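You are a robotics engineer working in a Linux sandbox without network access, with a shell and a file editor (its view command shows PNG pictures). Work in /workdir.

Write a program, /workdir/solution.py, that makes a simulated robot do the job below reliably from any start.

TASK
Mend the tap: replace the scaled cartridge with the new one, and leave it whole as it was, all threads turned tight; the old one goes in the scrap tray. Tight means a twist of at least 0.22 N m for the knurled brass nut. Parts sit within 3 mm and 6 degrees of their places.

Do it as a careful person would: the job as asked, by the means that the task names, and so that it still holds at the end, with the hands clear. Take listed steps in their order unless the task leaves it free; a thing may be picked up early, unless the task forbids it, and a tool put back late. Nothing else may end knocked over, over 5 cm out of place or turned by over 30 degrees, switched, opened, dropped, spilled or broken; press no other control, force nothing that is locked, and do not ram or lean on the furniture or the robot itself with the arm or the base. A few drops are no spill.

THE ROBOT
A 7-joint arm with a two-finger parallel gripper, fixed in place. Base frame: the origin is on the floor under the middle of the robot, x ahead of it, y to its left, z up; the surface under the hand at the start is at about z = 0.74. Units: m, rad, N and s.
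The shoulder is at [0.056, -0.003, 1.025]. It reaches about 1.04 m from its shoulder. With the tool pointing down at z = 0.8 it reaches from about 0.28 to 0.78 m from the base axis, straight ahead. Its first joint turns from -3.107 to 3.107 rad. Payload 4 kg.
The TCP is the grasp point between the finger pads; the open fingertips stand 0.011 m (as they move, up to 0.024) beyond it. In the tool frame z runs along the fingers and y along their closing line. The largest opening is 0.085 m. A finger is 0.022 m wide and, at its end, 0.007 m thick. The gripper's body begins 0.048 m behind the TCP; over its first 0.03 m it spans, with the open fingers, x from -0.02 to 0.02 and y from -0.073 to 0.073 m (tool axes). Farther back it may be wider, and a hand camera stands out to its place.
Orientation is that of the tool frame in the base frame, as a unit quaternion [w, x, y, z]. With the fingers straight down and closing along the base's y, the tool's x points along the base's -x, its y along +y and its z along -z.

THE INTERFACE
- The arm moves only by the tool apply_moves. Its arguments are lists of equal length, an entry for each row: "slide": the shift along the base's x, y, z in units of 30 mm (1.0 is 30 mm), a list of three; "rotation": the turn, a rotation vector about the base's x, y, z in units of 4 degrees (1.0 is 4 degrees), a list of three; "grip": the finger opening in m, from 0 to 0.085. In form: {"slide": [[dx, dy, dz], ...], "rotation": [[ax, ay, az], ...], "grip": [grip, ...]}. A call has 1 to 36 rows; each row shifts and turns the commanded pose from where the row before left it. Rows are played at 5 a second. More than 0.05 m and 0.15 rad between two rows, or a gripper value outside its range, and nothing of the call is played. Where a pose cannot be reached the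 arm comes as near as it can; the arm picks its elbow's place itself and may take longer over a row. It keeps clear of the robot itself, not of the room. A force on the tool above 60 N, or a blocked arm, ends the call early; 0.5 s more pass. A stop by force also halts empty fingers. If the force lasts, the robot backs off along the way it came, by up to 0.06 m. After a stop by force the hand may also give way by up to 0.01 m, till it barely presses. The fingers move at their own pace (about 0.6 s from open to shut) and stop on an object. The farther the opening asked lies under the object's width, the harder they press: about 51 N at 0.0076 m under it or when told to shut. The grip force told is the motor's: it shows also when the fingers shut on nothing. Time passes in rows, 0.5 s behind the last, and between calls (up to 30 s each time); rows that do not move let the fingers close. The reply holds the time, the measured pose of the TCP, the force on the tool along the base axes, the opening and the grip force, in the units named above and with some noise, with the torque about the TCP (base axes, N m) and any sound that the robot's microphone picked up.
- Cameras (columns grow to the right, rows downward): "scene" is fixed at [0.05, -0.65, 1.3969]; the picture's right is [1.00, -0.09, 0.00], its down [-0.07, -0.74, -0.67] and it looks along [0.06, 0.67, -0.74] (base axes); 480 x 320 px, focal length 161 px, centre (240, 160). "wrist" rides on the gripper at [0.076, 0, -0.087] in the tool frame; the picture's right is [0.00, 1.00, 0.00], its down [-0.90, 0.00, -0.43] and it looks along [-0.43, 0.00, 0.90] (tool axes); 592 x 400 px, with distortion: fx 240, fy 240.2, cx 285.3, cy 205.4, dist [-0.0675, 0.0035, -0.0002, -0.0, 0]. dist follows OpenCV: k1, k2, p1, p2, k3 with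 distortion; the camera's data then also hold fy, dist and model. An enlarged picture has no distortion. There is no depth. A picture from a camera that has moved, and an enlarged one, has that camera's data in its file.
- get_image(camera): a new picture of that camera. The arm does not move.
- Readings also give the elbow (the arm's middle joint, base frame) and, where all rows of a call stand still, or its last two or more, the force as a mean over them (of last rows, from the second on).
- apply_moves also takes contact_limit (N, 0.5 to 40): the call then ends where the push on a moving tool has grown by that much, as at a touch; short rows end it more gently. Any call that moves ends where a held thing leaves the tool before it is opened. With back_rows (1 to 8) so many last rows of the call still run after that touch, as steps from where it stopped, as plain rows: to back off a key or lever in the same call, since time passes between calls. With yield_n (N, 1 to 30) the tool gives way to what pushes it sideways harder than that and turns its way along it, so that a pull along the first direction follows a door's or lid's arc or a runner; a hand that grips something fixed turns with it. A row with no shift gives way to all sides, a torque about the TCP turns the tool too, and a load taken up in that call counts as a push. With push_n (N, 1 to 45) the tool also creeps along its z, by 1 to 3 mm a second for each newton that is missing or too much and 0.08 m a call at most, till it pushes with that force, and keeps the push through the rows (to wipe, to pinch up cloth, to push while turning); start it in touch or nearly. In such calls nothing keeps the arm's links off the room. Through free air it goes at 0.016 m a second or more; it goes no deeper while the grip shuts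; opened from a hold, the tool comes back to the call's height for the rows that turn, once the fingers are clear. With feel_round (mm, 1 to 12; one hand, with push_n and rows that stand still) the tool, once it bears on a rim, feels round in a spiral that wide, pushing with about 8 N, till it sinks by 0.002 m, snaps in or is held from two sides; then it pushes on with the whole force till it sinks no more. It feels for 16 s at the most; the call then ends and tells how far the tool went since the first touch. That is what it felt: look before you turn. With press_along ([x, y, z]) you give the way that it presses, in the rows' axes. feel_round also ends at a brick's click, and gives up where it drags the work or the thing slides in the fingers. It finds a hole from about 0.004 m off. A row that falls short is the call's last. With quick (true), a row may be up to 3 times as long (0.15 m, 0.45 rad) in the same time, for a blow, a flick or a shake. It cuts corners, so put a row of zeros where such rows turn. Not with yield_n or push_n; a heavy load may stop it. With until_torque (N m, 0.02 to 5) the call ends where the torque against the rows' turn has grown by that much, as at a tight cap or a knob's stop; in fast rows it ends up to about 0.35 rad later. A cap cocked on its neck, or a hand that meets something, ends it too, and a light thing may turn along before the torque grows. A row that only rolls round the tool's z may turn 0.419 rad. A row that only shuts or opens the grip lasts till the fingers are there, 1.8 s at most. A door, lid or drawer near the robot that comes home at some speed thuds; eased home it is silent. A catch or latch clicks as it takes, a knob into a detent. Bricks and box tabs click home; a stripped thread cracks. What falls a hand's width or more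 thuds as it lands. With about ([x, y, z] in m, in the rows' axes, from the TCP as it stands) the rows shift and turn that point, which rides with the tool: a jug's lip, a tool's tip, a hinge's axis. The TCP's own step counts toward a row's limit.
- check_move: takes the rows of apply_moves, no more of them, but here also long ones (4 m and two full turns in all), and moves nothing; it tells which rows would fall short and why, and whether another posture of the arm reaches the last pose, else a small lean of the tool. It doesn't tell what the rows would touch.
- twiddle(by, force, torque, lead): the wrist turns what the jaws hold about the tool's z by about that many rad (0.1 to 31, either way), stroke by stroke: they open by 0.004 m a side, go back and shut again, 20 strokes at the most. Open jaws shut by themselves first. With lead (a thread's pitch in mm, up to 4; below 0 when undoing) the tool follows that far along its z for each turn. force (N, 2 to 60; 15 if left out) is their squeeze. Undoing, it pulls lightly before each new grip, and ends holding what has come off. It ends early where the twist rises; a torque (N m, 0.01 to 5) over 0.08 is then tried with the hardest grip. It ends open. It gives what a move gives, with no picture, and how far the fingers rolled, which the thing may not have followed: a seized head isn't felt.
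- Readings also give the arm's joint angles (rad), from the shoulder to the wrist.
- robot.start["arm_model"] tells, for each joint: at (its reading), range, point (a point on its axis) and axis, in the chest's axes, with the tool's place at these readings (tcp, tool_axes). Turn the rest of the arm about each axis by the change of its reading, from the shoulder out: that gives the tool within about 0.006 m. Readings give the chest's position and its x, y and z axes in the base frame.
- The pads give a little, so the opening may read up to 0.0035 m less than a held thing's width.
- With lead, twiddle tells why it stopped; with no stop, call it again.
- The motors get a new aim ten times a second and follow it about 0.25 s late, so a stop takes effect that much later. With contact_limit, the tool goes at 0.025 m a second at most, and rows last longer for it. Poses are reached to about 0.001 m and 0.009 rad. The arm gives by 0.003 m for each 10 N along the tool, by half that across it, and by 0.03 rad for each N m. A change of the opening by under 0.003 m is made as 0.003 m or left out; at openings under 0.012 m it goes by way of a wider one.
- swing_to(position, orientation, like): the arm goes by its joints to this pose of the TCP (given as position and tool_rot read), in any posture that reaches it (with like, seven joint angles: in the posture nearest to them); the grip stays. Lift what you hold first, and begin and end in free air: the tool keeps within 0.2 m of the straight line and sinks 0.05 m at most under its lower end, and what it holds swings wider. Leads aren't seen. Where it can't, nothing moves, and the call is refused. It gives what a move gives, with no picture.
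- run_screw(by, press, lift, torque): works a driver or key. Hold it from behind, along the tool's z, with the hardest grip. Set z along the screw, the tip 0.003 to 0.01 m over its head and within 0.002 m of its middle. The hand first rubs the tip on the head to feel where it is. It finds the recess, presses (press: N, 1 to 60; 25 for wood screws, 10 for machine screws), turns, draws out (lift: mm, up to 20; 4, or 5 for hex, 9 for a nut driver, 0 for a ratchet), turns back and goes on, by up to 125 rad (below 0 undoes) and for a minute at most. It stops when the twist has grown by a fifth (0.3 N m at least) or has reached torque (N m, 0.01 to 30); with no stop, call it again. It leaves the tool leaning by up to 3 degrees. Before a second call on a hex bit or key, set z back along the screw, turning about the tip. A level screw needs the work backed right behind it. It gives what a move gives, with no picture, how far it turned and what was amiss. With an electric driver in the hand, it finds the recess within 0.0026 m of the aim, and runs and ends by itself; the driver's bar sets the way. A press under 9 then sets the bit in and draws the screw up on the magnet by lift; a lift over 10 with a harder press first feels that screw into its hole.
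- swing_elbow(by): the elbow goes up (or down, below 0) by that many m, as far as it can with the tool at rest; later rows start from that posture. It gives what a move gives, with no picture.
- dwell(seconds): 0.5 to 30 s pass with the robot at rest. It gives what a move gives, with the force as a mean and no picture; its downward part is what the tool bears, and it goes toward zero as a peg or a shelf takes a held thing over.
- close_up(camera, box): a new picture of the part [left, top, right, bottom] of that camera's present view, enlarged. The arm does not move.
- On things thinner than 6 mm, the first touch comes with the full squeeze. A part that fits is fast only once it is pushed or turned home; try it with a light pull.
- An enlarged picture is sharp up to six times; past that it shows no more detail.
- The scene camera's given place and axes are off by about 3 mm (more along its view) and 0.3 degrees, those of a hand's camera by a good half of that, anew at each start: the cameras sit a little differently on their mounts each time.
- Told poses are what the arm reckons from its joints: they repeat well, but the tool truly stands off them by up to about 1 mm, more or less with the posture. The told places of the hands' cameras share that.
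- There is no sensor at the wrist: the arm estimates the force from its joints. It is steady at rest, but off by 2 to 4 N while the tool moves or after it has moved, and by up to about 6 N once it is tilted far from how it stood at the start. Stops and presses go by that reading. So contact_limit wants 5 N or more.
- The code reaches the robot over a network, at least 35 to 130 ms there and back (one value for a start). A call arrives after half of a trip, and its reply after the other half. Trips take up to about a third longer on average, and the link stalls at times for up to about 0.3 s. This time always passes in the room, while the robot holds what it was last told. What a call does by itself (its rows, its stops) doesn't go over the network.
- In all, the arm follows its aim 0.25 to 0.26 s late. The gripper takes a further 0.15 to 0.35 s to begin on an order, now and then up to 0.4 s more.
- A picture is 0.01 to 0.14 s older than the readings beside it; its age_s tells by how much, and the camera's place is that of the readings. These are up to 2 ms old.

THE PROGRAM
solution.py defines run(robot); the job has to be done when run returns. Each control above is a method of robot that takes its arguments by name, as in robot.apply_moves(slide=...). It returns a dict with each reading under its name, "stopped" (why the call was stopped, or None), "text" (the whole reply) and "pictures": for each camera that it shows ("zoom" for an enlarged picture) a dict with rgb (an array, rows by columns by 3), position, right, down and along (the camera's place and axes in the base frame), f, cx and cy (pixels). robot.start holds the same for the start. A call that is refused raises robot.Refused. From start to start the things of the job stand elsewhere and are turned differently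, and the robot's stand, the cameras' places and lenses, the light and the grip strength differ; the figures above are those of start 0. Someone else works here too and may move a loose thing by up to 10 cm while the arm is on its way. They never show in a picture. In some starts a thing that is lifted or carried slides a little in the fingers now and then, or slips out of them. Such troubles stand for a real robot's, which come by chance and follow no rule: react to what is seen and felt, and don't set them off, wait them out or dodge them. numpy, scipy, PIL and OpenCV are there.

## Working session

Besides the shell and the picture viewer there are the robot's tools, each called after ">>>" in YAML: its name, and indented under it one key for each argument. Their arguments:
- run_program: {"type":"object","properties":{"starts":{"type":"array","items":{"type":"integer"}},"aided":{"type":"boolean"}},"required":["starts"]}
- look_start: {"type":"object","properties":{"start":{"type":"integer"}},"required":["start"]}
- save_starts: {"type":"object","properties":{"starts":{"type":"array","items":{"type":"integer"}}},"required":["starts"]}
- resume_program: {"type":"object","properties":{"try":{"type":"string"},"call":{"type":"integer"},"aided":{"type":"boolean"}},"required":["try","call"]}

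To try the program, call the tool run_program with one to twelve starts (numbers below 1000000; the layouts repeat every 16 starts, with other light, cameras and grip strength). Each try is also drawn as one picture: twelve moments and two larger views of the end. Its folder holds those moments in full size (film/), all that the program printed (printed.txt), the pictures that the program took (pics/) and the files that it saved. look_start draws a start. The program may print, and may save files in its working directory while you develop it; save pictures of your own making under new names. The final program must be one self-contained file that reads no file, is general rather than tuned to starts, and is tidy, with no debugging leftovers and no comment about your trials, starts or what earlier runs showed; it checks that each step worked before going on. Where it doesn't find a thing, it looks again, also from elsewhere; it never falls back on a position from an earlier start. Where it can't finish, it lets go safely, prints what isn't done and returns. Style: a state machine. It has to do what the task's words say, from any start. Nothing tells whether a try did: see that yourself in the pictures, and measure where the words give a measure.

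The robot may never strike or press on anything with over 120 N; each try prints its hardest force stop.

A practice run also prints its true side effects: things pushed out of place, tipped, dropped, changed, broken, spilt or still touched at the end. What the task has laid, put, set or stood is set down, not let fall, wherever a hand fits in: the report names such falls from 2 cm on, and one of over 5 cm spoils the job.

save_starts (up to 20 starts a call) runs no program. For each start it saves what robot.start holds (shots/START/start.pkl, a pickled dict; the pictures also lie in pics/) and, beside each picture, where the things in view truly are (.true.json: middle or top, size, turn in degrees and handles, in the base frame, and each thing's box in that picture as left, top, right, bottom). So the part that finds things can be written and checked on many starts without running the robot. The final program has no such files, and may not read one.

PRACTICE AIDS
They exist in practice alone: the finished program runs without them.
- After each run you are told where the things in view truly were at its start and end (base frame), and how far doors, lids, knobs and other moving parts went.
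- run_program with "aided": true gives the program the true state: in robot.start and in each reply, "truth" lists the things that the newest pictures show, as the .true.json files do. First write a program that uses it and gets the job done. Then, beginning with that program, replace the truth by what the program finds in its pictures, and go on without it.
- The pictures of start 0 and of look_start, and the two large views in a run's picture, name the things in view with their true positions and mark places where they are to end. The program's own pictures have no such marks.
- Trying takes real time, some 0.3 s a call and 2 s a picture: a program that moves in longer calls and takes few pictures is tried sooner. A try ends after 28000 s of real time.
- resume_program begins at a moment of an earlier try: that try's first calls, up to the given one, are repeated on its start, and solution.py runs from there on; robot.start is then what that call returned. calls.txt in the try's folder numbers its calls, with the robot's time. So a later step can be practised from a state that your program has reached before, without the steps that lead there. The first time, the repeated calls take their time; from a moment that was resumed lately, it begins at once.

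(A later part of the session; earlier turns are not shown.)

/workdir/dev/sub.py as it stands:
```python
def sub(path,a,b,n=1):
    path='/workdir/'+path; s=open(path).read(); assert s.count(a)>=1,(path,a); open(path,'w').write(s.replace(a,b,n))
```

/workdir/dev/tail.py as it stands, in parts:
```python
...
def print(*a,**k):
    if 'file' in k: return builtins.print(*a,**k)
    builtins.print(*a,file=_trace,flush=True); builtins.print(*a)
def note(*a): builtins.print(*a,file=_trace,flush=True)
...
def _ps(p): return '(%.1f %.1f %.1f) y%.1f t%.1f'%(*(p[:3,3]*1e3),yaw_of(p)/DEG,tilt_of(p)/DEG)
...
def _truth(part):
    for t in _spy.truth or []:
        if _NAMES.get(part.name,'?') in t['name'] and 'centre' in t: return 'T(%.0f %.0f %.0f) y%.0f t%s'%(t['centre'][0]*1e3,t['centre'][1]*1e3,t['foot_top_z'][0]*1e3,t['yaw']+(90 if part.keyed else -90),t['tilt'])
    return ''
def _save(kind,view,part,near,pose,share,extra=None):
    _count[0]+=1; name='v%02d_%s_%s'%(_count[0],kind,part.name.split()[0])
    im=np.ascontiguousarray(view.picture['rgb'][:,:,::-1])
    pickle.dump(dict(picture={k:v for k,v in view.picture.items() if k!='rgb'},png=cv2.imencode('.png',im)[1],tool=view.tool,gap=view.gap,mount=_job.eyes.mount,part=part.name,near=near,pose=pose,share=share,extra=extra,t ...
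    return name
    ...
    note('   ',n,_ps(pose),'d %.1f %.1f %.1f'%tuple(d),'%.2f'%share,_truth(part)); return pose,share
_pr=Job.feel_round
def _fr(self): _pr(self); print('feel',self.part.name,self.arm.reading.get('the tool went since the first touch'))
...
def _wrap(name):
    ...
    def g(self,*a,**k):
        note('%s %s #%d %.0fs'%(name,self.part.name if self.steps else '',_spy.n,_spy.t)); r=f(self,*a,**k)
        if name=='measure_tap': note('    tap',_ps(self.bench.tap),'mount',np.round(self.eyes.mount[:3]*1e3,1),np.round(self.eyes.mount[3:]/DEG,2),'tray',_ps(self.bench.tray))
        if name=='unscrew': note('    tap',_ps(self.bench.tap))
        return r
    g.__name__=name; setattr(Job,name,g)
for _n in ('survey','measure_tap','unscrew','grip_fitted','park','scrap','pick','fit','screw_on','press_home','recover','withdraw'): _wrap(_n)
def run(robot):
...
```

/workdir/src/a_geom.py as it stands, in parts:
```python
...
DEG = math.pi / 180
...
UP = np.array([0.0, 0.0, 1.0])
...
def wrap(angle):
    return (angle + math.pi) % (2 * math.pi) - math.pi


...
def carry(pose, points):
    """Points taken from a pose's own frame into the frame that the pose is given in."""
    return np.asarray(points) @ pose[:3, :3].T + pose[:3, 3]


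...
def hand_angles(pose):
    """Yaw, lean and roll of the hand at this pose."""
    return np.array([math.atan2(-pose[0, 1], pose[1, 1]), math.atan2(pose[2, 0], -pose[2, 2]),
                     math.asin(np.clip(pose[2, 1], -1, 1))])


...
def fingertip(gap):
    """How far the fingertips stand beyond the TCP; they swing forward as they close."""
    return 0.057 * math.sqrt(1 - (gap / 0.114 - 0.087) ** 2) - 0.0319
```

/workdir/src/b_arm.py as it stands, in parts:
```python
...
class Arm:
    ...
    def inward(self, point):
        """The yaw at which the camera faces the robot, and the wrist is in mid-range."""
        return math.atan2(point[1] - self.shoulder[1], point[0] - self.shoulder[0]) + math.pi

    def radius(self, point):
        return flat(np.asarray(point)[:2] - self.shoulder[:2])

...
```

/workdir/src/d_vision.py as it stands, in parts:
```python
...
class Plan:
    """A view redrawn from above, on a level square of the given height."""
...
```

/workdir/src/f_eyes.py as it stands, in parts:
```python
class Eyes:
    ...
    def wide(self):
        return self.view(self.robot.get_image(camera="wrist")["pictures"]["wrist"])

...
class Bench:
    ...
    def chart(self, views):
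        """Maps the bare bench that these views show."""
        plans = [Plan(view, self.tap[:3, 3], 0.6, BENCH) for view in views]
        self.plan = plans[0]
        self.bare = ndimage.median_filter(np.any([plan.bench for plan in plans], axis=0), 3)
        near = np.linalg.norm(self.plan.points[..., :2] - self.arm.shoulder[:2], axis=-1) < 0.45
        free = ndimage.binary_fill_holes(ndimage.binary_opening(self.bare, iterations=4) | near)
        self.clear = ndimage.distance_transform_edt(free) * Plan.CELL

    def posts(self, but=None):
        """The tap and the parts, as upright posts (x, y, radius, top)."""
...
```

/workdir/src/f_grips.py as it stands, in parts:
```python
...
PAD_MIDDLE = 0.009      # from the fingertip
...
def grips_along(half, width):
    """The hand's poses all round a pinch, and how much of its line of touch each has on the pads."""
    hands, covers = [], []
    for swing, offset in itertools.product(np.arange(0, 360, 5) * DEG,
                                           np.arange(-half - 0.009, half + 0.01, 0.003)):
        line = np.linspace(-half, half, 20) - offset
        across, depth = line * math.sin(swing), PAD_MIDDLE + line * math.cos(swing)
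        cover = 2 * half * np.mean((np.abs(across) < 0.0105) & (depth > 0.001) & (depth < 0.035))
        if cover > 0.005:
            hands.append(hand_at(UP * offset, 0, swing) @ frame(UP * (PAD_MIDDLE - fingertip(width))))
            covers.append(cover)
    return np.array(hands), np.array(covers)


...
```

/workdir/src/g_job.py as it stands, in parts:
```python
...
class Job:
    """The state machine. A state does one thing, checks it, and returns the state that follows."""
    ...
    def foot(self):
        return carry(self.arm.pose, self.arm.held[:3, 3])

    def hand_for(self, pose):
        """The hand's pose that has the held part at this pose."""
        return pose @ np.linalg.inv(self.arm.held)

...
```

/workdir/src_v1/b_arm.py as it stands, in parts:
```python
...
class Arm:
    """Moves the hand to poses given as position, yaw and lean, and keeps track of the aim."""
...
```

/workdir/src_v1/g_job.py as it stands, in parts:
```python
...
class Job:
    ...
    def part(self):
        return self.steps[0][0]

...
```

View /workdir/start0/pics/000_scene.png

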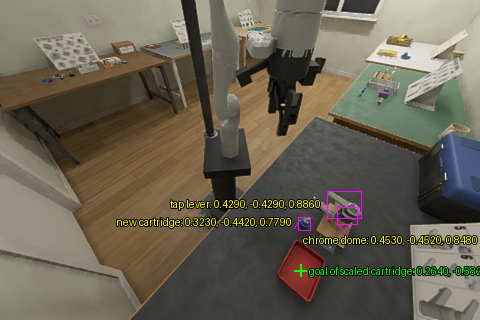

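View /workdir/runs/030_start2/film.png

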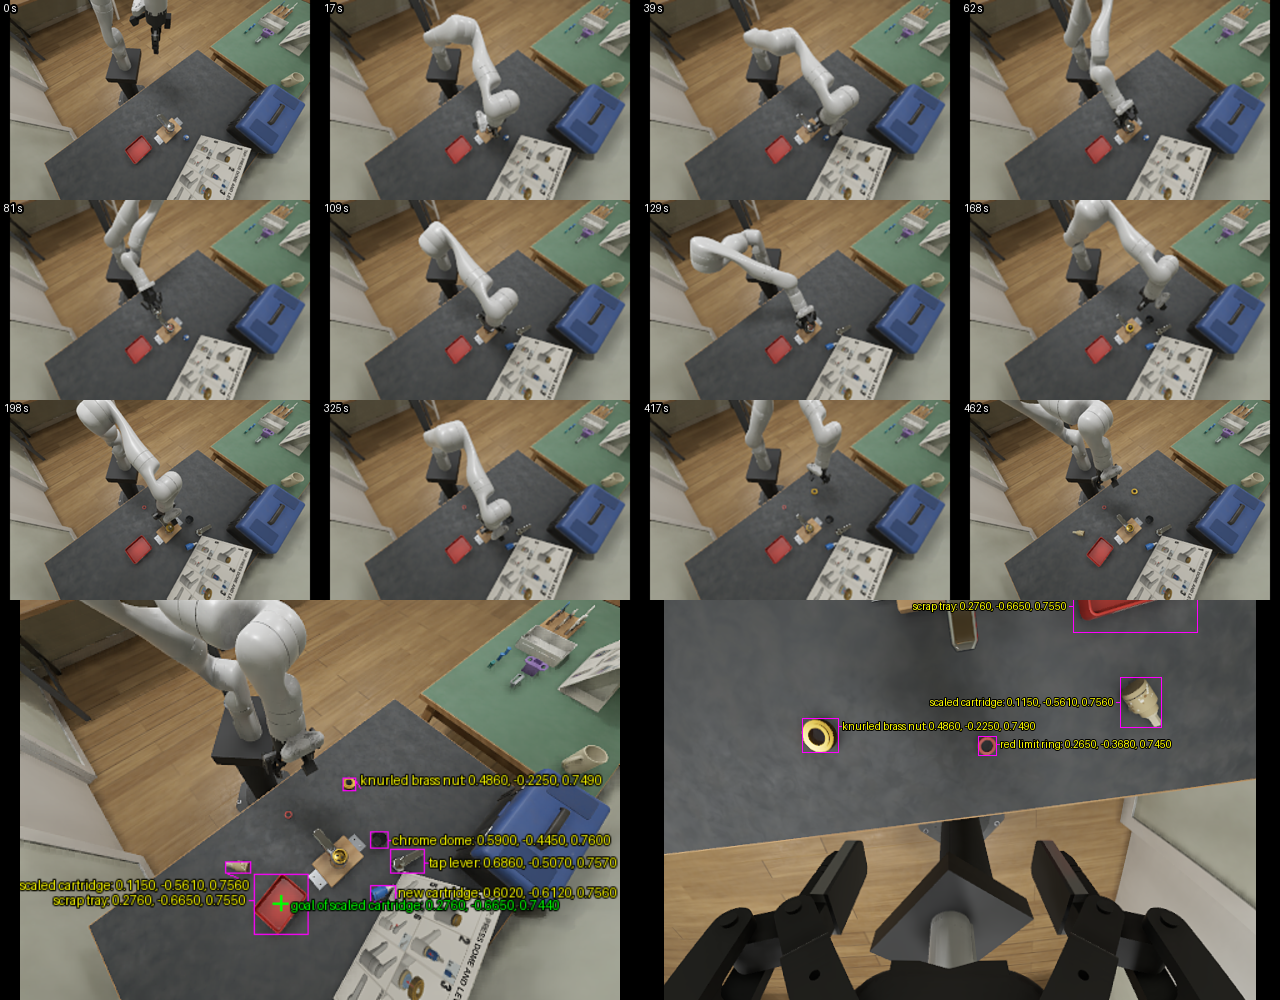

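```bash
cd /workdir && cat dev/sub.py && python3 - <<'E'
import sys; sys.path.insert(0,'dev')
from sub import sub
sub('src/f_grips.py',"""    for swing, offset in itertools.product(np.arange(0, 360, 5) * DEG,
                                           np.arange(-half - 0.009, half + 0.01, 0.003)):""",
"""    for swing, offset in itertools.product(np.arange(0, 360, 5) * DEG,
                                           np.linspace(-1, 1, 15) * (half + PAD_MIDDLE)):""")
sub('src/f_grips.py',"if cover > 0.005:","if cover > 0.004:")
sub('src/f_eyes.py',"""        near = np.linalg.norm(self.plan.points[..., :2] - self.arm.shoulder[:2], axis=-1) < 0.45
        free = ndimage.binary_fill_holes(ndimage.binary_opening(self.bare, iterations=4) | near)
        self.clear = ndimage.distance_transform_edt(free) * Plan.CELL
""","""        near = np.linalg.norm(self.plan.points[..., :2] - self.arm.shoulder[:2], axis=-1) < 0.45
        free = ndimage.binary_opening(self.bare, iterations=4) | near
        free |= ndimage.binary_closing(free, iterations=30) & ~np.any([plan.seen for plan in plans], axis=0)
        self.clear = ndimage.distance_transform_edt(ndimage.binary_fill_holes(free)) * Plan.CELL
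""")
sub('dev/tail.py',""",np.round(self.eyes.mount[3:]/DEG,2),'tray',_ps(self.bench.tray))""",""",np.round(self.eyes.mount[3:]/DEG,2))
        if name=='map_bench':
            note('    tray',_ps(self.bench.tray)); b=self.bench; cv2.imwrite('map.png',np.hstack([b.bare*255,np.clip(b.clear*2000,0,255)]).astype(np.uint8))""")
sub('dev/tail.py',"""'recover','withdraw')""","""'recover','withdraw','map_bench','locate','take_fallen','stand_up')""")
sub('dev/tail.py',"""_pr=Job.feel_round""","""_ff=find_fallen
def find_fallen(views,part,near):
    pose,share=_ff(views,part,near)
    for v in views: n=_save('fallen',v,part,near,pose,share,dict(posts=v.posts,tap=_job.bench.tap,tray=_job.bench.tray))
    print('   ',n,'near',np.round(near*1e3),_ps(pose),'%.2f'%share,_truth(part)); return pose,share
_gr=Arm.grasp
def _grasp(self,pose,width):
    r=_gr(self,pose,width)
    if _job.part.place=='fallen':
        a=hand_angles(self.pose); loc=np.linalg.inv(pose)@self.pose
        print('    grasp',r,'w %.1f gap %.1f twist %.0f lean %.0f roll %.0f'%(width*1e3,self.gap*1e3,wrap(a[0]-self.inward(self.position))/DEG,a[1]/DEG,a[2]/DEG),'pinch',np.round(carry(loc,UP*(fingertip(width)-PAD_MIDDLE))*1e3))
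        _save('grasp',_job.eyes.wide(),_job.part,pose,pose,0)
    return r
Arm.grasp=_grasp
_sd=Job.set_down
def _setd(self,pose):
    a=hand_angles(self.hand_for(pose))
    (print if self.part.place=='fallen' else note)('    set down',_ps(pose),'r %.2f twist %.0f lean %.0f roll %.0f'%(self.arm.radius(pose[:3,3]),wrap(a[0]-self.arm.inward(pose[:3,3]))/DEG,a[1]/DEG,a[2]/DEG))
    _sd(self,pose); note('    foot off %.1f'%((self.foot()[2]-pose[2,3])*1e3))
    if self.part.place=='fallen': _save('down',_job.eyes.wide(),_job.part,pose,pose,0)
Job.set_down=_setd
_pr=Job.feel_round""")
E
python3 dev/t12.py; dev/build.sh dev/tail.py
```

```text
def sub(path,a,b,n=1):
    path='/workdir/'+path; s=open(path).read(); assert s.count(a)>=1,(path,a); open(path,'w').write(s.replace(a,b,n))
023_start2/ t115 r0.51 211 k 177 w 22 twist -88 lean 66 roll 25 -> tilt 42 lean 48 pinch [ 0.  6. 11.] room 48 clut -10 floor 4.6 0.5s
030_start0/lever_ t173 r0.48 1905 k 198 w 47 twist 67 lean -43 roll -6 -> tilt 60 lean 80 pinch [0. 0. 1.] room 46 clut 18 floor 5.1 0.6s
030_start0/limit_ t1 r0.61 68 k 0 w 28 twist 40 lean -11 roll -0 -> tilt 6 lean 4 pinch [ 0. -0. 12.] room 2 clut 131 floor 17.7 1.0s
030_start0/old_ t83 r0.64 884 k 71 w 35 twist -1 lean 2 roll 0 -> tilt 6 lean 79 pinch [ 0. -0. 33.] room 38 clut 72 floor 10.3 0.7s
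030_start2/dome_ t180 r0.69 6490 k 0 w 54 twist 114 lean -55 roll 0 -> tilt 51 lean 74 pinch [ 0. -0.  8.] room 27 clut 24 floor 8.6 1.1s
1831 solution.pyTraceback (most recent call last):
  File "/workdir/dev/t12.py", line 20, in <module>
    print(fs[0][5:-6],'t%.0f r%.2f'%(tilt_of(pose)/DEG,arm.radius(pose[:3,3])),len(G),'k',k,'w %.0f twist %.0f lean %.0f roll %.0f'%(w*1e3,wrap(a[0]-arm.inward(h[:3,3]))/DEG,a[1]/DEG,a[2]/DEG),'-> tilt %.0f lean %.0f'%(math.acos(up[2])/DEG,math.acos(-up@loc[:3,2])/DEG),'pinch',np.round(carry(loc,UP*(fingertip(w)-PAD_MIDDLE))*1e3),'room %.0f clut %.0f floor %.1f'%(b.room(carry(h,c),r,part)*1e3,b.room_from_clutter(carry(h,c),r)*1e3,((carry(h,c)[:,2]-r).min()-BENCH)*1e3),'%.1fs'%(t1-t0))
                                                                                                                                                                                                                                                ~~~~~~~~~^^^^^^^^^^^^^^^
ValueError: math domain error
```

>>> run_program:
  starts: [7,1,12]
  aided: true

```text
start 7: the program ran to its end; ended at 854 s after 348 calls; force stops 0; side effects: none; picture: runs/031_start7/film.png
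truly, at the start (base frame, m): new cartridge middle [0.298, -0.328, 0.779], turned -179.0 degrees; chrome dome middle [0.417, -0.417, 0.848], turned -135.0 degrees; tap lever middle [0.394, -0.394, 0.886], turned -135.0 degrees; scrap tray top [0.229, -0.547, 0.744], turned -135.0 degrees
truly, at the end (base frame, m): new cartridge middle [0.419, -0.418, 0.847], turned -134.0 degrees; red limit ring middle [0.417, -0.418, 0.863], turned -131.0 degrees; knurled brass nut middle [0.417, -0.417, 0.841], turned 39.0 degrees; chrome dome middle [0.417, -0.417, 0.848], turned -122.0 degrees; tap lever middle [0.394, -0.394, 0.886], turned -135.0 degrees; scaled cartridge middle [0.227, -0.55, 0.783], turned -162.0 degrees; scrap tray top [0.229, -0.547, 0.744], turned -135.0 degrees; scrap tray middle [0.229, -0.547, 0.755], turned -135.0 degrees
truly, parts that move: plumbing tool box lid turns from 0 (shut) to 105 (open) degrees: -0 at the start, -0 to -0 on the way, -0 at the end
    v03_fallen_new near [ 295. -334.  765.] (297.5 -325.8 741.4) y-0.0 t0.0 0.57 T(298 -328 740) y-89 t0
dome, park: the part has slipped out of the fingers
    v07_fallen_dome near [ 597. -396.  765.] (614.7 -383.0 740.8) y0.0 t0.3 0.59 T(615 -384 740) y-199 t0
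nut, lift_off: the part has slipped out of the fingers
    v13_fallen_nut near [ 514. -290.  765.] (514.0 -290.4 765.0) y0.0 t0.0 0.00 T(417 -417 837) y-31 t0
    v16_fallen_nut near [ 590. -414.  765.] (590.0 -414.4 765.0) y0.0 t0.0 0.00 T(417 -417 837) y-31 t0
    v19_fallen_nut near [ 418. -416.  871.] (417.1 -416.6 835.9) y138.4 t0.3 0.62 T(417 -417 837) y-31 t0
    v22_fallen_nut near [ 417. -417.  845.] (417.1 -416.5 836.4) y0.0 t0.2 0.72 T(417 -417 837) y-31 t0
END 854s 348 calls; steps left 0

start 1: the program ran to its end; ended at 831 s after 347 calls; force stops 0; side effects: none; picture: runs/031_start1/film.png
truly, at the start (base frame, m): new cartridge middle [0.668, -0.373, 0.779], turned 155.0 degrees; chrome dome middle [0.559, -0.488, 0.848], turned -135.0 degrees; tap lever middle [0.535, -0.464, 0.886], turned -135.0 degrees; scrap tray top [0.37, -0.617, 0.744], turned -135.0 degrees
truly, at the end (base frame, m): red limit ring middle [0.559, -0.488, 0.863], turned -135.0 degrees; chrome dome middle [0.559, -0.488, 0.848], turned -137.0 degrees; tap lever middle [0.536, -0.464, 0.886], turned -136.0 degrees; scaled cartridge middle [0.372, -0.615, 0.783], turned -154.0 degrees; scrap tray top [0.37, -0.617, 0.744], turned -135.0 degrees; scrap tray middle [0.37, -0.617, 0.755], turned -135.0 degrees
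lever, measure_tap: the tap's block does not look as it should
    v03_fallen_new near [ 667. -378.  765.] (668.1 -373.2 738.0) y0.0 t0.4 0.70 T(668 -373 740) y245 t0
    grasp True w 35.0 gap 35.0 twist 142 lean -10 roll 0 pinch [-0.  1. 20.]
    set down (486.0 -209.1 740.0) y93.7 t0.0 r 0.47 twist -15 lean -10 roll 0
    v14_fallen_new near [ 489. -211.  765.] (489.1 -212.8 737.8) y-102.9 t0.2 0.54 T(489 -210 740) y94 t0
END 830s 347 calls; steps left 0

start 12: the program ran to its end; ended at 731 s after 299 calls; force stops 0; side effects: none; picture: runs/031_start12/film.png
truly, at the start (base frame, m): new cartridge middle [0.605, -0.29, 0.779], turned 87.0 degrees; chrome dome middle [0.453, -0.382, 0.848], turned -135.0 degrees; tap lever middle [0.429, -0.358, 0.886], turned -135.0 degrees; scrap tray top [0.264, -0.511, 0.744], turned -135.0 degrees
truly, at the end (base frame, m): new cartridge middle [0.454, -0.383, 0.847], turned -135.0 degrees; red limit ring middle [0.453, -0.382, 0.863], turned -147.0 degrees; knurled brass nut middle [0.453, -0.382, 0.841], turned 26.0 degrees; chrome dome middle [0.453, -0.382, 0.848], turned -136.0 degrees; tap lever middle [0.429, -0.358, 0.886], turned -135.0 degrees; scaled cartridge middle [0.264, -0.514, 0.783], turned -158.0 degrees; scrap tray top [0.264, -0.511, 0.744], turned -135.0 degrees; scrap tray middle [0.264, -0.511, 0.755], turned -135.0 degrees
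truly, parts that move: plumbing tool box lid turns from 0 (shut) to 105 (open) degrees: -0 at the start, -0 to -0 on the way, -0 at the end
    v03_fallen_new near [ 603. -290.  765.] (605.9 -289.8 739.6) y0.0 t0.4 0.70 T(605 -290 740) y177 t0
feel nut [-0.0025, -0.0007, -0.0099]
feel lever [0.0001, -0.0001, 0.0]
END 731s 299 calls; steps left 0
```

```bash
cd /workdir && cat runs/031_start7/trace.txt; echo; cat runs/031_start1/trace.txt
```

```text
survey lever #0 0s
measure_tap lever #5 10s
    tap (417.2 -416.3 740.0) y135.1 t0.0 mount [-0.   3.2  1.4] [ 0.21  0.27 -0.1 ]
map_bench lever #13 28s
    v03_fallen_new near [ 295. -334.  765.] (297.5 -325.8 741.4) y-0.0 t0.0 0.57 T(298 -328 740) y-89 t0
    v04_stand_new (297.6 -325.7 740.4) y-88.9 t0.0 0.79 T(298 -328 740) y-89 t0
    tray (234.4 -541.6 744.0) y45.0 t0.0
grip_fitted lever #35 66s
     #46 heard: pop Fz -3.1
park lever #47 86s
    set down (553.2 -280.3 740.0) y150.4 t0.0 r 0.57 twist -0 lean 42 roll -0
    foot off 0.3
grip_fitted dome #55 101s
     #62 heard: pop Fz -2.0
park dome #63 116s
    set down (569.2 -392.3 740.0) y146.9 t0.0 r 0.64 twist 0 lean 42 roll 0
     #66 heard: thud Fz -1.6
     #66 stopped in row 7: the held thing left the tool; the commanded pose is now the measured one Fz -1.6
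dome, park: the part has slipped out of the fingers
recover dome #66 120s
locate dome #70 131s
    v07_fallen_dome near [ 597. -396.  765.] (614.7 -383.0 740.8) y0.0 t0.3 0.59 T(615 -384 740) y-199 t0
    v08_stand_dome (614.7 -382.4 739.9) y0.0 t0.0 0.90 T(615 -384 740) y-199 t0
grip_fitted limit ring #85 164s
    v09_held_limit (417.8 -415.8 898.5) y135.1 t0.3 d 0.1 -0.4 -0.2 0.74 T(417 -417 898) y-225 t0
park limit ring #93 176s
    set down (409.2 -248.3 740.0) y149.0 t0.0 r 0.43 twist 0 lean 0 roll -0
    v10_held_limit (410.6 -248.8 775.1) y148.7 t0.2 d 0.5 0.1 -0.0 0.82 T(410 -249 775) y-207 t0
    foot off 0.1
grip_fitted nut #102 192s
unscrew nut #107 199s
     #111 stopped: the twist at the wrist rose to the torque asked for Fz -0.9
    tap (418.0 -416.4 740.0) y135.1 t0.0
     #114 stopped in row 6: the held thing left the tool; the commanded pose is now the measured one Fz -0.5
nut, lift_off: the part has slipped out of the fingers
recover nut #114 353s
locate nut #118 360s
    v13_fallen_nut near [ 514. -290.  765.] (514.0 -290.4 765.0) y0.0 t0.0 0.00 T(417 -417 837) y-31 t0
    v16_fallen_nut near [ 590. -414.  765.] (590.0 -414.4 765.0) y0.0 t0.0 0.00 T(417 -417 837) y-31 t0
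    v19_fallen_nut near [ 418. -416.  871.] (417.1 -416.6 835.9) y138.4 t0.3 0.62 T(417 -417 837) y-31 t0
    v22_fallen_nut near [ 417. -417.  845.] (417.1 -416.5 836.4) y0.0 t0.2 0.72 T(417 -417 837) y-31 t0
grip_fitted nut #149 412s
unscrew nut #153 424s
     #154 stopped: it turns too hard, or the strokes slip, at about 1.32 N m Fz -2.2
    tap (418.0 -416.4 740.0) y135.1 t0.0
    v23_held_nut (417.8 -416.3 906.3) y135.1 t0.0 d -0.5 -0.1 0.8 0.65 T(417 -417 906) y-32 t0
park nut #158 442s
    set down (249.2 -408.3 740.0) y104.6 t0.0 r 0.45 twist 0 lean -0 roll -0
    v24_held_nut (248.9 -408.4 775.0) y104.5 t0.2 d -0.7 -0.5 -0.3 0.72 T(248 -409 775) y-63 t0
    foot off 3.8
grip_fitted old cartridge #167 458s
scrap old cartridge #181 481s
    set down (230.4 -546.6 744.0) y-72.7 t0.0 r 0.57 twist 0 lean 42 roll -0
    foot off 0.1
     #192 out of reach, approached as far as the arm can: row 1 Fz -0.6
locate new cartridge #194 502s
    v25_stand_new (297.8 -325.2 740.3) y-88.7 t0.0 0.77 T(298 -328 740) y-89 t0
pick new cartridge #197 507s
    v26_held_new (298.8 -327.4 760.4) y-89.5 t0.1 d 0.2 0.0 0.0 0.67 T(298 -330 760) y-89 t0
fit new cartridge #204 518s
    v27_held_new (418.8 -417.7 848.0) y-44.4 t0.5 d 0.2 -0.7 3.7 0.72 T(419 -420 848) y-44 t0
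press_home new cartridge #222 542s
locate nut #234 562s
    v28_stand_nut (246.8 -409.7 740.2) y0.0 t0.0 0.80 T(246 -411 740) y-63 t0
pick nut #237 566s
    v29_held_nut (248.1 -409.8 760.2) y0.0 t0.0 d 0.0 -0.5 0.1 0.73 T(247 -411 760) y-63 t0
fit nut #244 575s
    v30_held_nut (418.3 -415.9 898.8) y16.0 t0.1 d -0.4 0.1 0.1 0.75 T(418 -417 898) y-47 t0
screw_on nut #251 591s
     #257 stopped: the twist at the wrist rose to the torque asked for Fz 0.7
press_home nut #257 708s
locate limit ring #263 718s
    v31_stand_limit (410.6 -249.4 740.1) y0.0 t0.0 0.90 T(411 -250 740) y-207 t0
pick limit ring #266 722s
    v32_held_limit (411.2 -249.2 760.2) y-0.0 t0.1 d 0.0 -0.5 -0.0 0.82 T(411 -250 760) y-207 t0
fit limit ring #273 733s
    v33_held_limit (418.3 -417.5 897.0) y-14.2 t0.2 d 0.5 -0.0 0.3 0.71 T(418 -418 896) y-221 t0
press_home limit ring #280 746s
locate dome #286 755s
    v34_stand_dome (614.6 -382.5 739.8) y-0.0 t0.0 0.85 T(615 -384 740) y-199 t0
pick dome #289 759s
    v35_held_dome (614.2 -382.4 759.1) y0.0 t0.0 d 0.4 -0.4 -0.1 0.88 T(614 -383 759) y-199 t0
fit dome #296 770s
    v36_held_dome (418.5 -417.1 898.8) y-14.8 t0.3 d 0.4 -0.1 0.1 0.86 T(418 -418 899) y-214 t0
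press_home dome #303 786s
     #314 heard: snap Fz 31.0
     #315 stopped in row 5: the held thing left the tool; the commanded pose is now the measured one Fz 1.9
locate lever #317 807s
    v37_stand_lever (556.0 -280.7 740.0) y149.9 t0.0 0.60 T(527 -264 740) y-209 t0
pick lever #320 810s
    v38_held_lever (554.7 -280.2 759.5) y150.6 t0.1 d -0.3 -0.1 0.3 0.63 T(526 -264 760) y-210 t0
fit lever #327 820s
    v39_held_lever (416.7 -417.0 900.4) y134.4 t2.6 d 0.1 0.0 0.1 0.76 T(393 -394 900) y-226 t0
press_home lever #334 833s
     #344 heard: snap Fz 26.8
withdraw  #346 851s
END 854s 348 calls; steps left 0

survey lever #0 0s
measure_tap lever #6 11s
lever, measure_tap: the tap's block does not look as it should
recover lever #14 28s
survey lever #16 31s
measure_tap lever #21 34s
    tap (558.0 -489.1 740.0) y135.0 t0.0 mount [ 2.5 -0.1  0.6] [-0.23 -0.14 -0.05]
map_bench lever #29 51s
    v03_fallen_new near [ 667. -378.  765.] (668.1 -373.2 738.0) y0.0 t0.4 0.70 T(668 -373 740) y245 t0
    v04_stand_new (668.8 -372.3 740.4) y-114.7 t0.0 0.84 T(668 -373 740) y245 t0
    tray (375.4 -612.5 744.0) y45.0 t0.0
grip_fitted lever #47 83s
     #57 heard: pop Fz -1.4
park lever #58 99s
    set down (566.0 -321.1 740.0) y147.6 t0.0 r 0.60 twist 0 lean 42 roll -0
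    foot off 0.2
grip_fitted dome #66 113s
     #73 heard: pop Fz -1.8
park dome #74 128s
    set down (374.0 -449.1 740.0) y124.3 t0.0 r 0.55 twist 0 lean 42 roll 0
    foot off -0.2
grip_fitted limit ring #82 142s
     #84 out of reach, approached as far as the arm can: row 1 Fz -0.1
     #85 out of reach, approached as far as the arm can: row 1 Fz -0.4
    v05_held_limit (556.7 -488.6 897.1) y134.9 t0.3 d 0.9 1.0 -0.4 0.79 T(557 -487 897) y-225 t0
park limit ring #93 159s
    set down (406.0 -321.1 740.0) y136.4 t0.0 r 0.47 twist 0 lean -0 roll 0
    v06_held_limit (405.9 -321.0 775.0) y136.5 t0.4 d 0.3 0.0 -0.3 0.81 T(406 -319 774) y-223 t0
    foot off 0.9
grip_fitted nut #102 176s
unscrew nut #107 184s
     #111 stopped: the twist at the wrist rose to the torque asked for Fz -1.0
    tap (558.2 -489.8 740.0) y135.0 t0.0
    v07_held_nut (555.3 -486.5 899.8) y135.0 t0.1 d 0.1 1.1 0.1 0.69 T(556 -484 899) y-66 t0
park nut #115 346s
    set down (614.0 -209.1 740.0) y165.7 t0.0 r 0.59 twist 0 lean -1 roll 0
    v08_held_nut (613.8 -208.5 774.7) y166.0 t0.2 d -0.2 -0.3 -0.4 0.76 T(613 -207 773) y-35 t0
    foot off 1.5
grip_fitted old cartridge #124 361s
scrap old cartridge #140 386s
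    set down (368.9 -617.0 744.0) y-63.4 t0.0 r 0.69 twist 0 lean 42 roll 0
    foot off -0.1
     #151 out of reach, approached as far as the arm can: row 1 Fz 0.9
locate new cartridge #153 406s
    v09_stand_new (668.5 -372.9 740.3) y-114.9 t0.0 0.79 T(668 -373 740) y245 t0
take_fallen new cartridge #156 411s
    grasp True w 35.0 gap 35.0 twist 142 lean -10 roll 0 pinch [-0.  1. 20.]
stand_up new cartridge #167 438s
    set down (486.0 -209.1 740.0) y93.7 t0.0 r 0.47 twist -15 lean -10 roll 0
    foot off 0.2
locate new cartridge #178 463s
    v14_fallen_new near [ 489. -211.  765.] (489.1 -212.8 737.8) y-102.9 t0.2 0.54 T(489 -210 740) y94 t0
    v15_stand_new (489.3 -212.3 740.2) y93.5 t0.0 0.92 T(489 -210 740) y94 t0
pick new cartridge #187 474s
    v16_held_new (489.2 -211.6 760.9) y93.2 t0.8 d -0.3 0.1 -0.7 0.87 T(489 -209 760) y94 t0
fit new cartridge #194 485s
    v17_held_new (558.2 -489.5 853.4) y-44.7 t0.1 d 0.4 0.4 0.2 0.75 T(560 -489 852) y-44 t1
press_home new cartridge #218 519s
locate nut #232 540s
    v18_stand_nut (613.9 -209.1 740.3) y0.0 t0.0 0.66 T(614 -208 740) y-35 t0
pick nut #235 544s
    v19_held_nut (614.5 -209.5 760.8) y-0.0 t0.1 d 0.1 0.9 -0.2 0.69 T(614 -208 760) y-34 t0
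fit nut #242 554s
    v20_held_nut (559.4 -489.1 894.4) y-24.2 t0.2 d 0.2 0.5 5.3 0.69 T(560 -487 893) y-56 t0
screw_on nut #249 570s
     #255 stopped: the twist at the wrist rose to the torque asked for Fz -1.2
press_home nut #255 687s
locate limit ring #261 697s
    v21_stand_limit (405.1 -318.0 740.1) y-0.0 t0.0 0.80 T(406 -317 740) y-223 t0
pick limit ring #264 701s
    v22_held_limit (405.3 -319.8 760.4) y-0.0 t0.3 d 0.5 1.1 -0.3 0.76 T(405 -318 760) y-224 t0
fit limit ring #271 710s
    v23_held_limit (557.8 -490.0 897.8) y-1.9 t0.2 d -0.3 0.1 -0.2 0.80 T(558 -488 897) y-225 t0
press_home limit ring #278 724s
locate dome #284 732s
    v24_stand_dome (374.9 -451.0 739.8) y0.0 t0.0 1.00 T(376 -449 740) y-235 t0
pick dome #287 737s
    v25_held_dome (374.4 -451.3 761.4) y-0.0 t0.2 d 0.9 1.0 -1.1 0.80 T(375 -450 761) y-235 t0
fit dome #294 747s
    v26_held_dome (558.0 -489.8 900.5) y10.8 t0.3 d -0.3 -0.0 -0.1 0.74 T(559 -488 900) y-225 t0
press_home dome #301 763s
     #312 heard: snap Fz 22.5
     #313 stopped in row 5: the held thing left the tool; the commanded pose is now the measured one Fz 1.6
locate lever #315 783s
    v27_stand_lever (566.2 -321.1 740.1) y148.8 t0.0 0.56 T(538 -303 740) y-212 t0
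pick lever #318 787s
    v28_held_lever (563.7 -320.0 757.7) y148.6 t1.4 d -3.5 0.3 2.6 0.52 T(539 -303 760) y-212 t0
fit lever #325 796s
    v29_held_lever (561.4 -493.2 901.8) y134.6 t0.8 d 4.2 0.2 -2.2 0.67 T(538 -468 899) y-226 t2
press_home lever #332 808s
     #343 heard: snap Fz 21.9
withdraw  #345 826s
END 830s 347 calls; steps left 0
```

```bash
cd /workdir && cat runs/031_start12/trace.txt | tail -40; python3 - <<'E'
import cv2,numpy as np
ims=[cv2.imread(f'/workdir/runs/031_start{s}/map.png') for s in (7,1,12)]
cv2.imwrite('/workdir/pics/m.png',cv2.resize(np.vstack(ims),None,fx=.6,fy=.6,interpolation=cv2.INTER_AREA))
E
```

```text
locate nut #182 435s
    v12_stand_nut (524.1 -452.6 740.3) y0.0 t0.0 0.84 T(524 -453 740) y-58 t0
pick nut #185 437s
    v13_held_nut (525.7 -451.5 759.8) y-0.0 t0.2 d -0.1 -0.6 0.2 0.76 T(526 -451 760) y-58 t0
fit nut #192 446s
    v14_held_nut (453.2 -381.1 899.8) y-0.0 t0.2 d -0.2 0.5 -0.1 0.75 T(453 -381 900) y-58 t0
     #198 the tool went since the first touch: [-0.0025, -0.0007, -0.0099] Fz 0.4
     #198 stopped in row 3: it sank and bears again, or is held from two sides; the commanded pose is now the measured one Fz 0.4
feel nut [-0.0025, -0.0007, -0.0099]
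screw_on nut #200 466s
     #206 stopped: the twist at the wrist rose to the torque asked for Fz -0.2
press_home nut #206 581s
locate limit ring #212 590s
    v15_stand_limit (428.5 -180.9 740.1) y-0.0 t0.0 0.82 T(428 -181 740) y-207 t0
pick limit ring #215 594s
    v16_held_limit (429.0 -180.6 760.3) y-0.0 t0.1 d -0.1 -0.9 -0.2 0.82 T(428 -181 760) y-207 t0
fit limit ring #222 603s
    v17_held_limit (452.3 -382.8 897.4) y-17.8 t0.1 d -0.6 0.8 -0.5 0.75 T(452 -383 897) y-249 t0
press_home limit ring #229 616s
locate dome #235 625s
    v18_stand_dome (426.7 -534.1 739.8) y-0.0 t0.0 0.87 T(427 -534 740) y-236 t0
pick dome #238 628s
    v19_held_dome (427.1 -533.5 760.9) y-0.0 t0.3 d 0.3 -0.3 -0.3 0.83 T(427 -534 761) y-236 t0
fit dome #245 638s
    v20_held_dome (452.7 -381.3 900.1) y11.0 t0.2 d -0.5 -0.1 0.2 0.89 T(453 -382 900) y-225 t0
press_home dome #252 654s
     #260 heard: snap Fz 17.4
locate lever #263 670s
    v21_stand_lever (574.2 -180.4 740.0) y161.3 t0.0 0.59 T(542 -170 740) y-199 t0
pick lever #266 673s
    v22_held_lever (574.0 -179.6 760.8) y161.7 t1.3 d 0.8 -0.6 -1.3 0.72 T(542 -169 759) y-199 t0
fit lever #273 683s
    v23_held_lever (452.4 -381.9 901.6) y133.2 t0.0 d -0.9 0.4 0.3 0.68 T(429 -358 899) y-226 t2
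     #279 the tool went since the first touch: [0.0001, -0.0001, 0.0] Fz 0.4
     #279 stopped in row 3: it sank and bears again, or is held from two sides; the commanded pose is now the measured one Fz 0.4
feel lever [0.0001, -0.0001, 0.0]
press_home lever #281 706s
     #295 heard: snap Fz 45.7
withdraw  #297 728s
END 731s 299 calls; steps left 0
```

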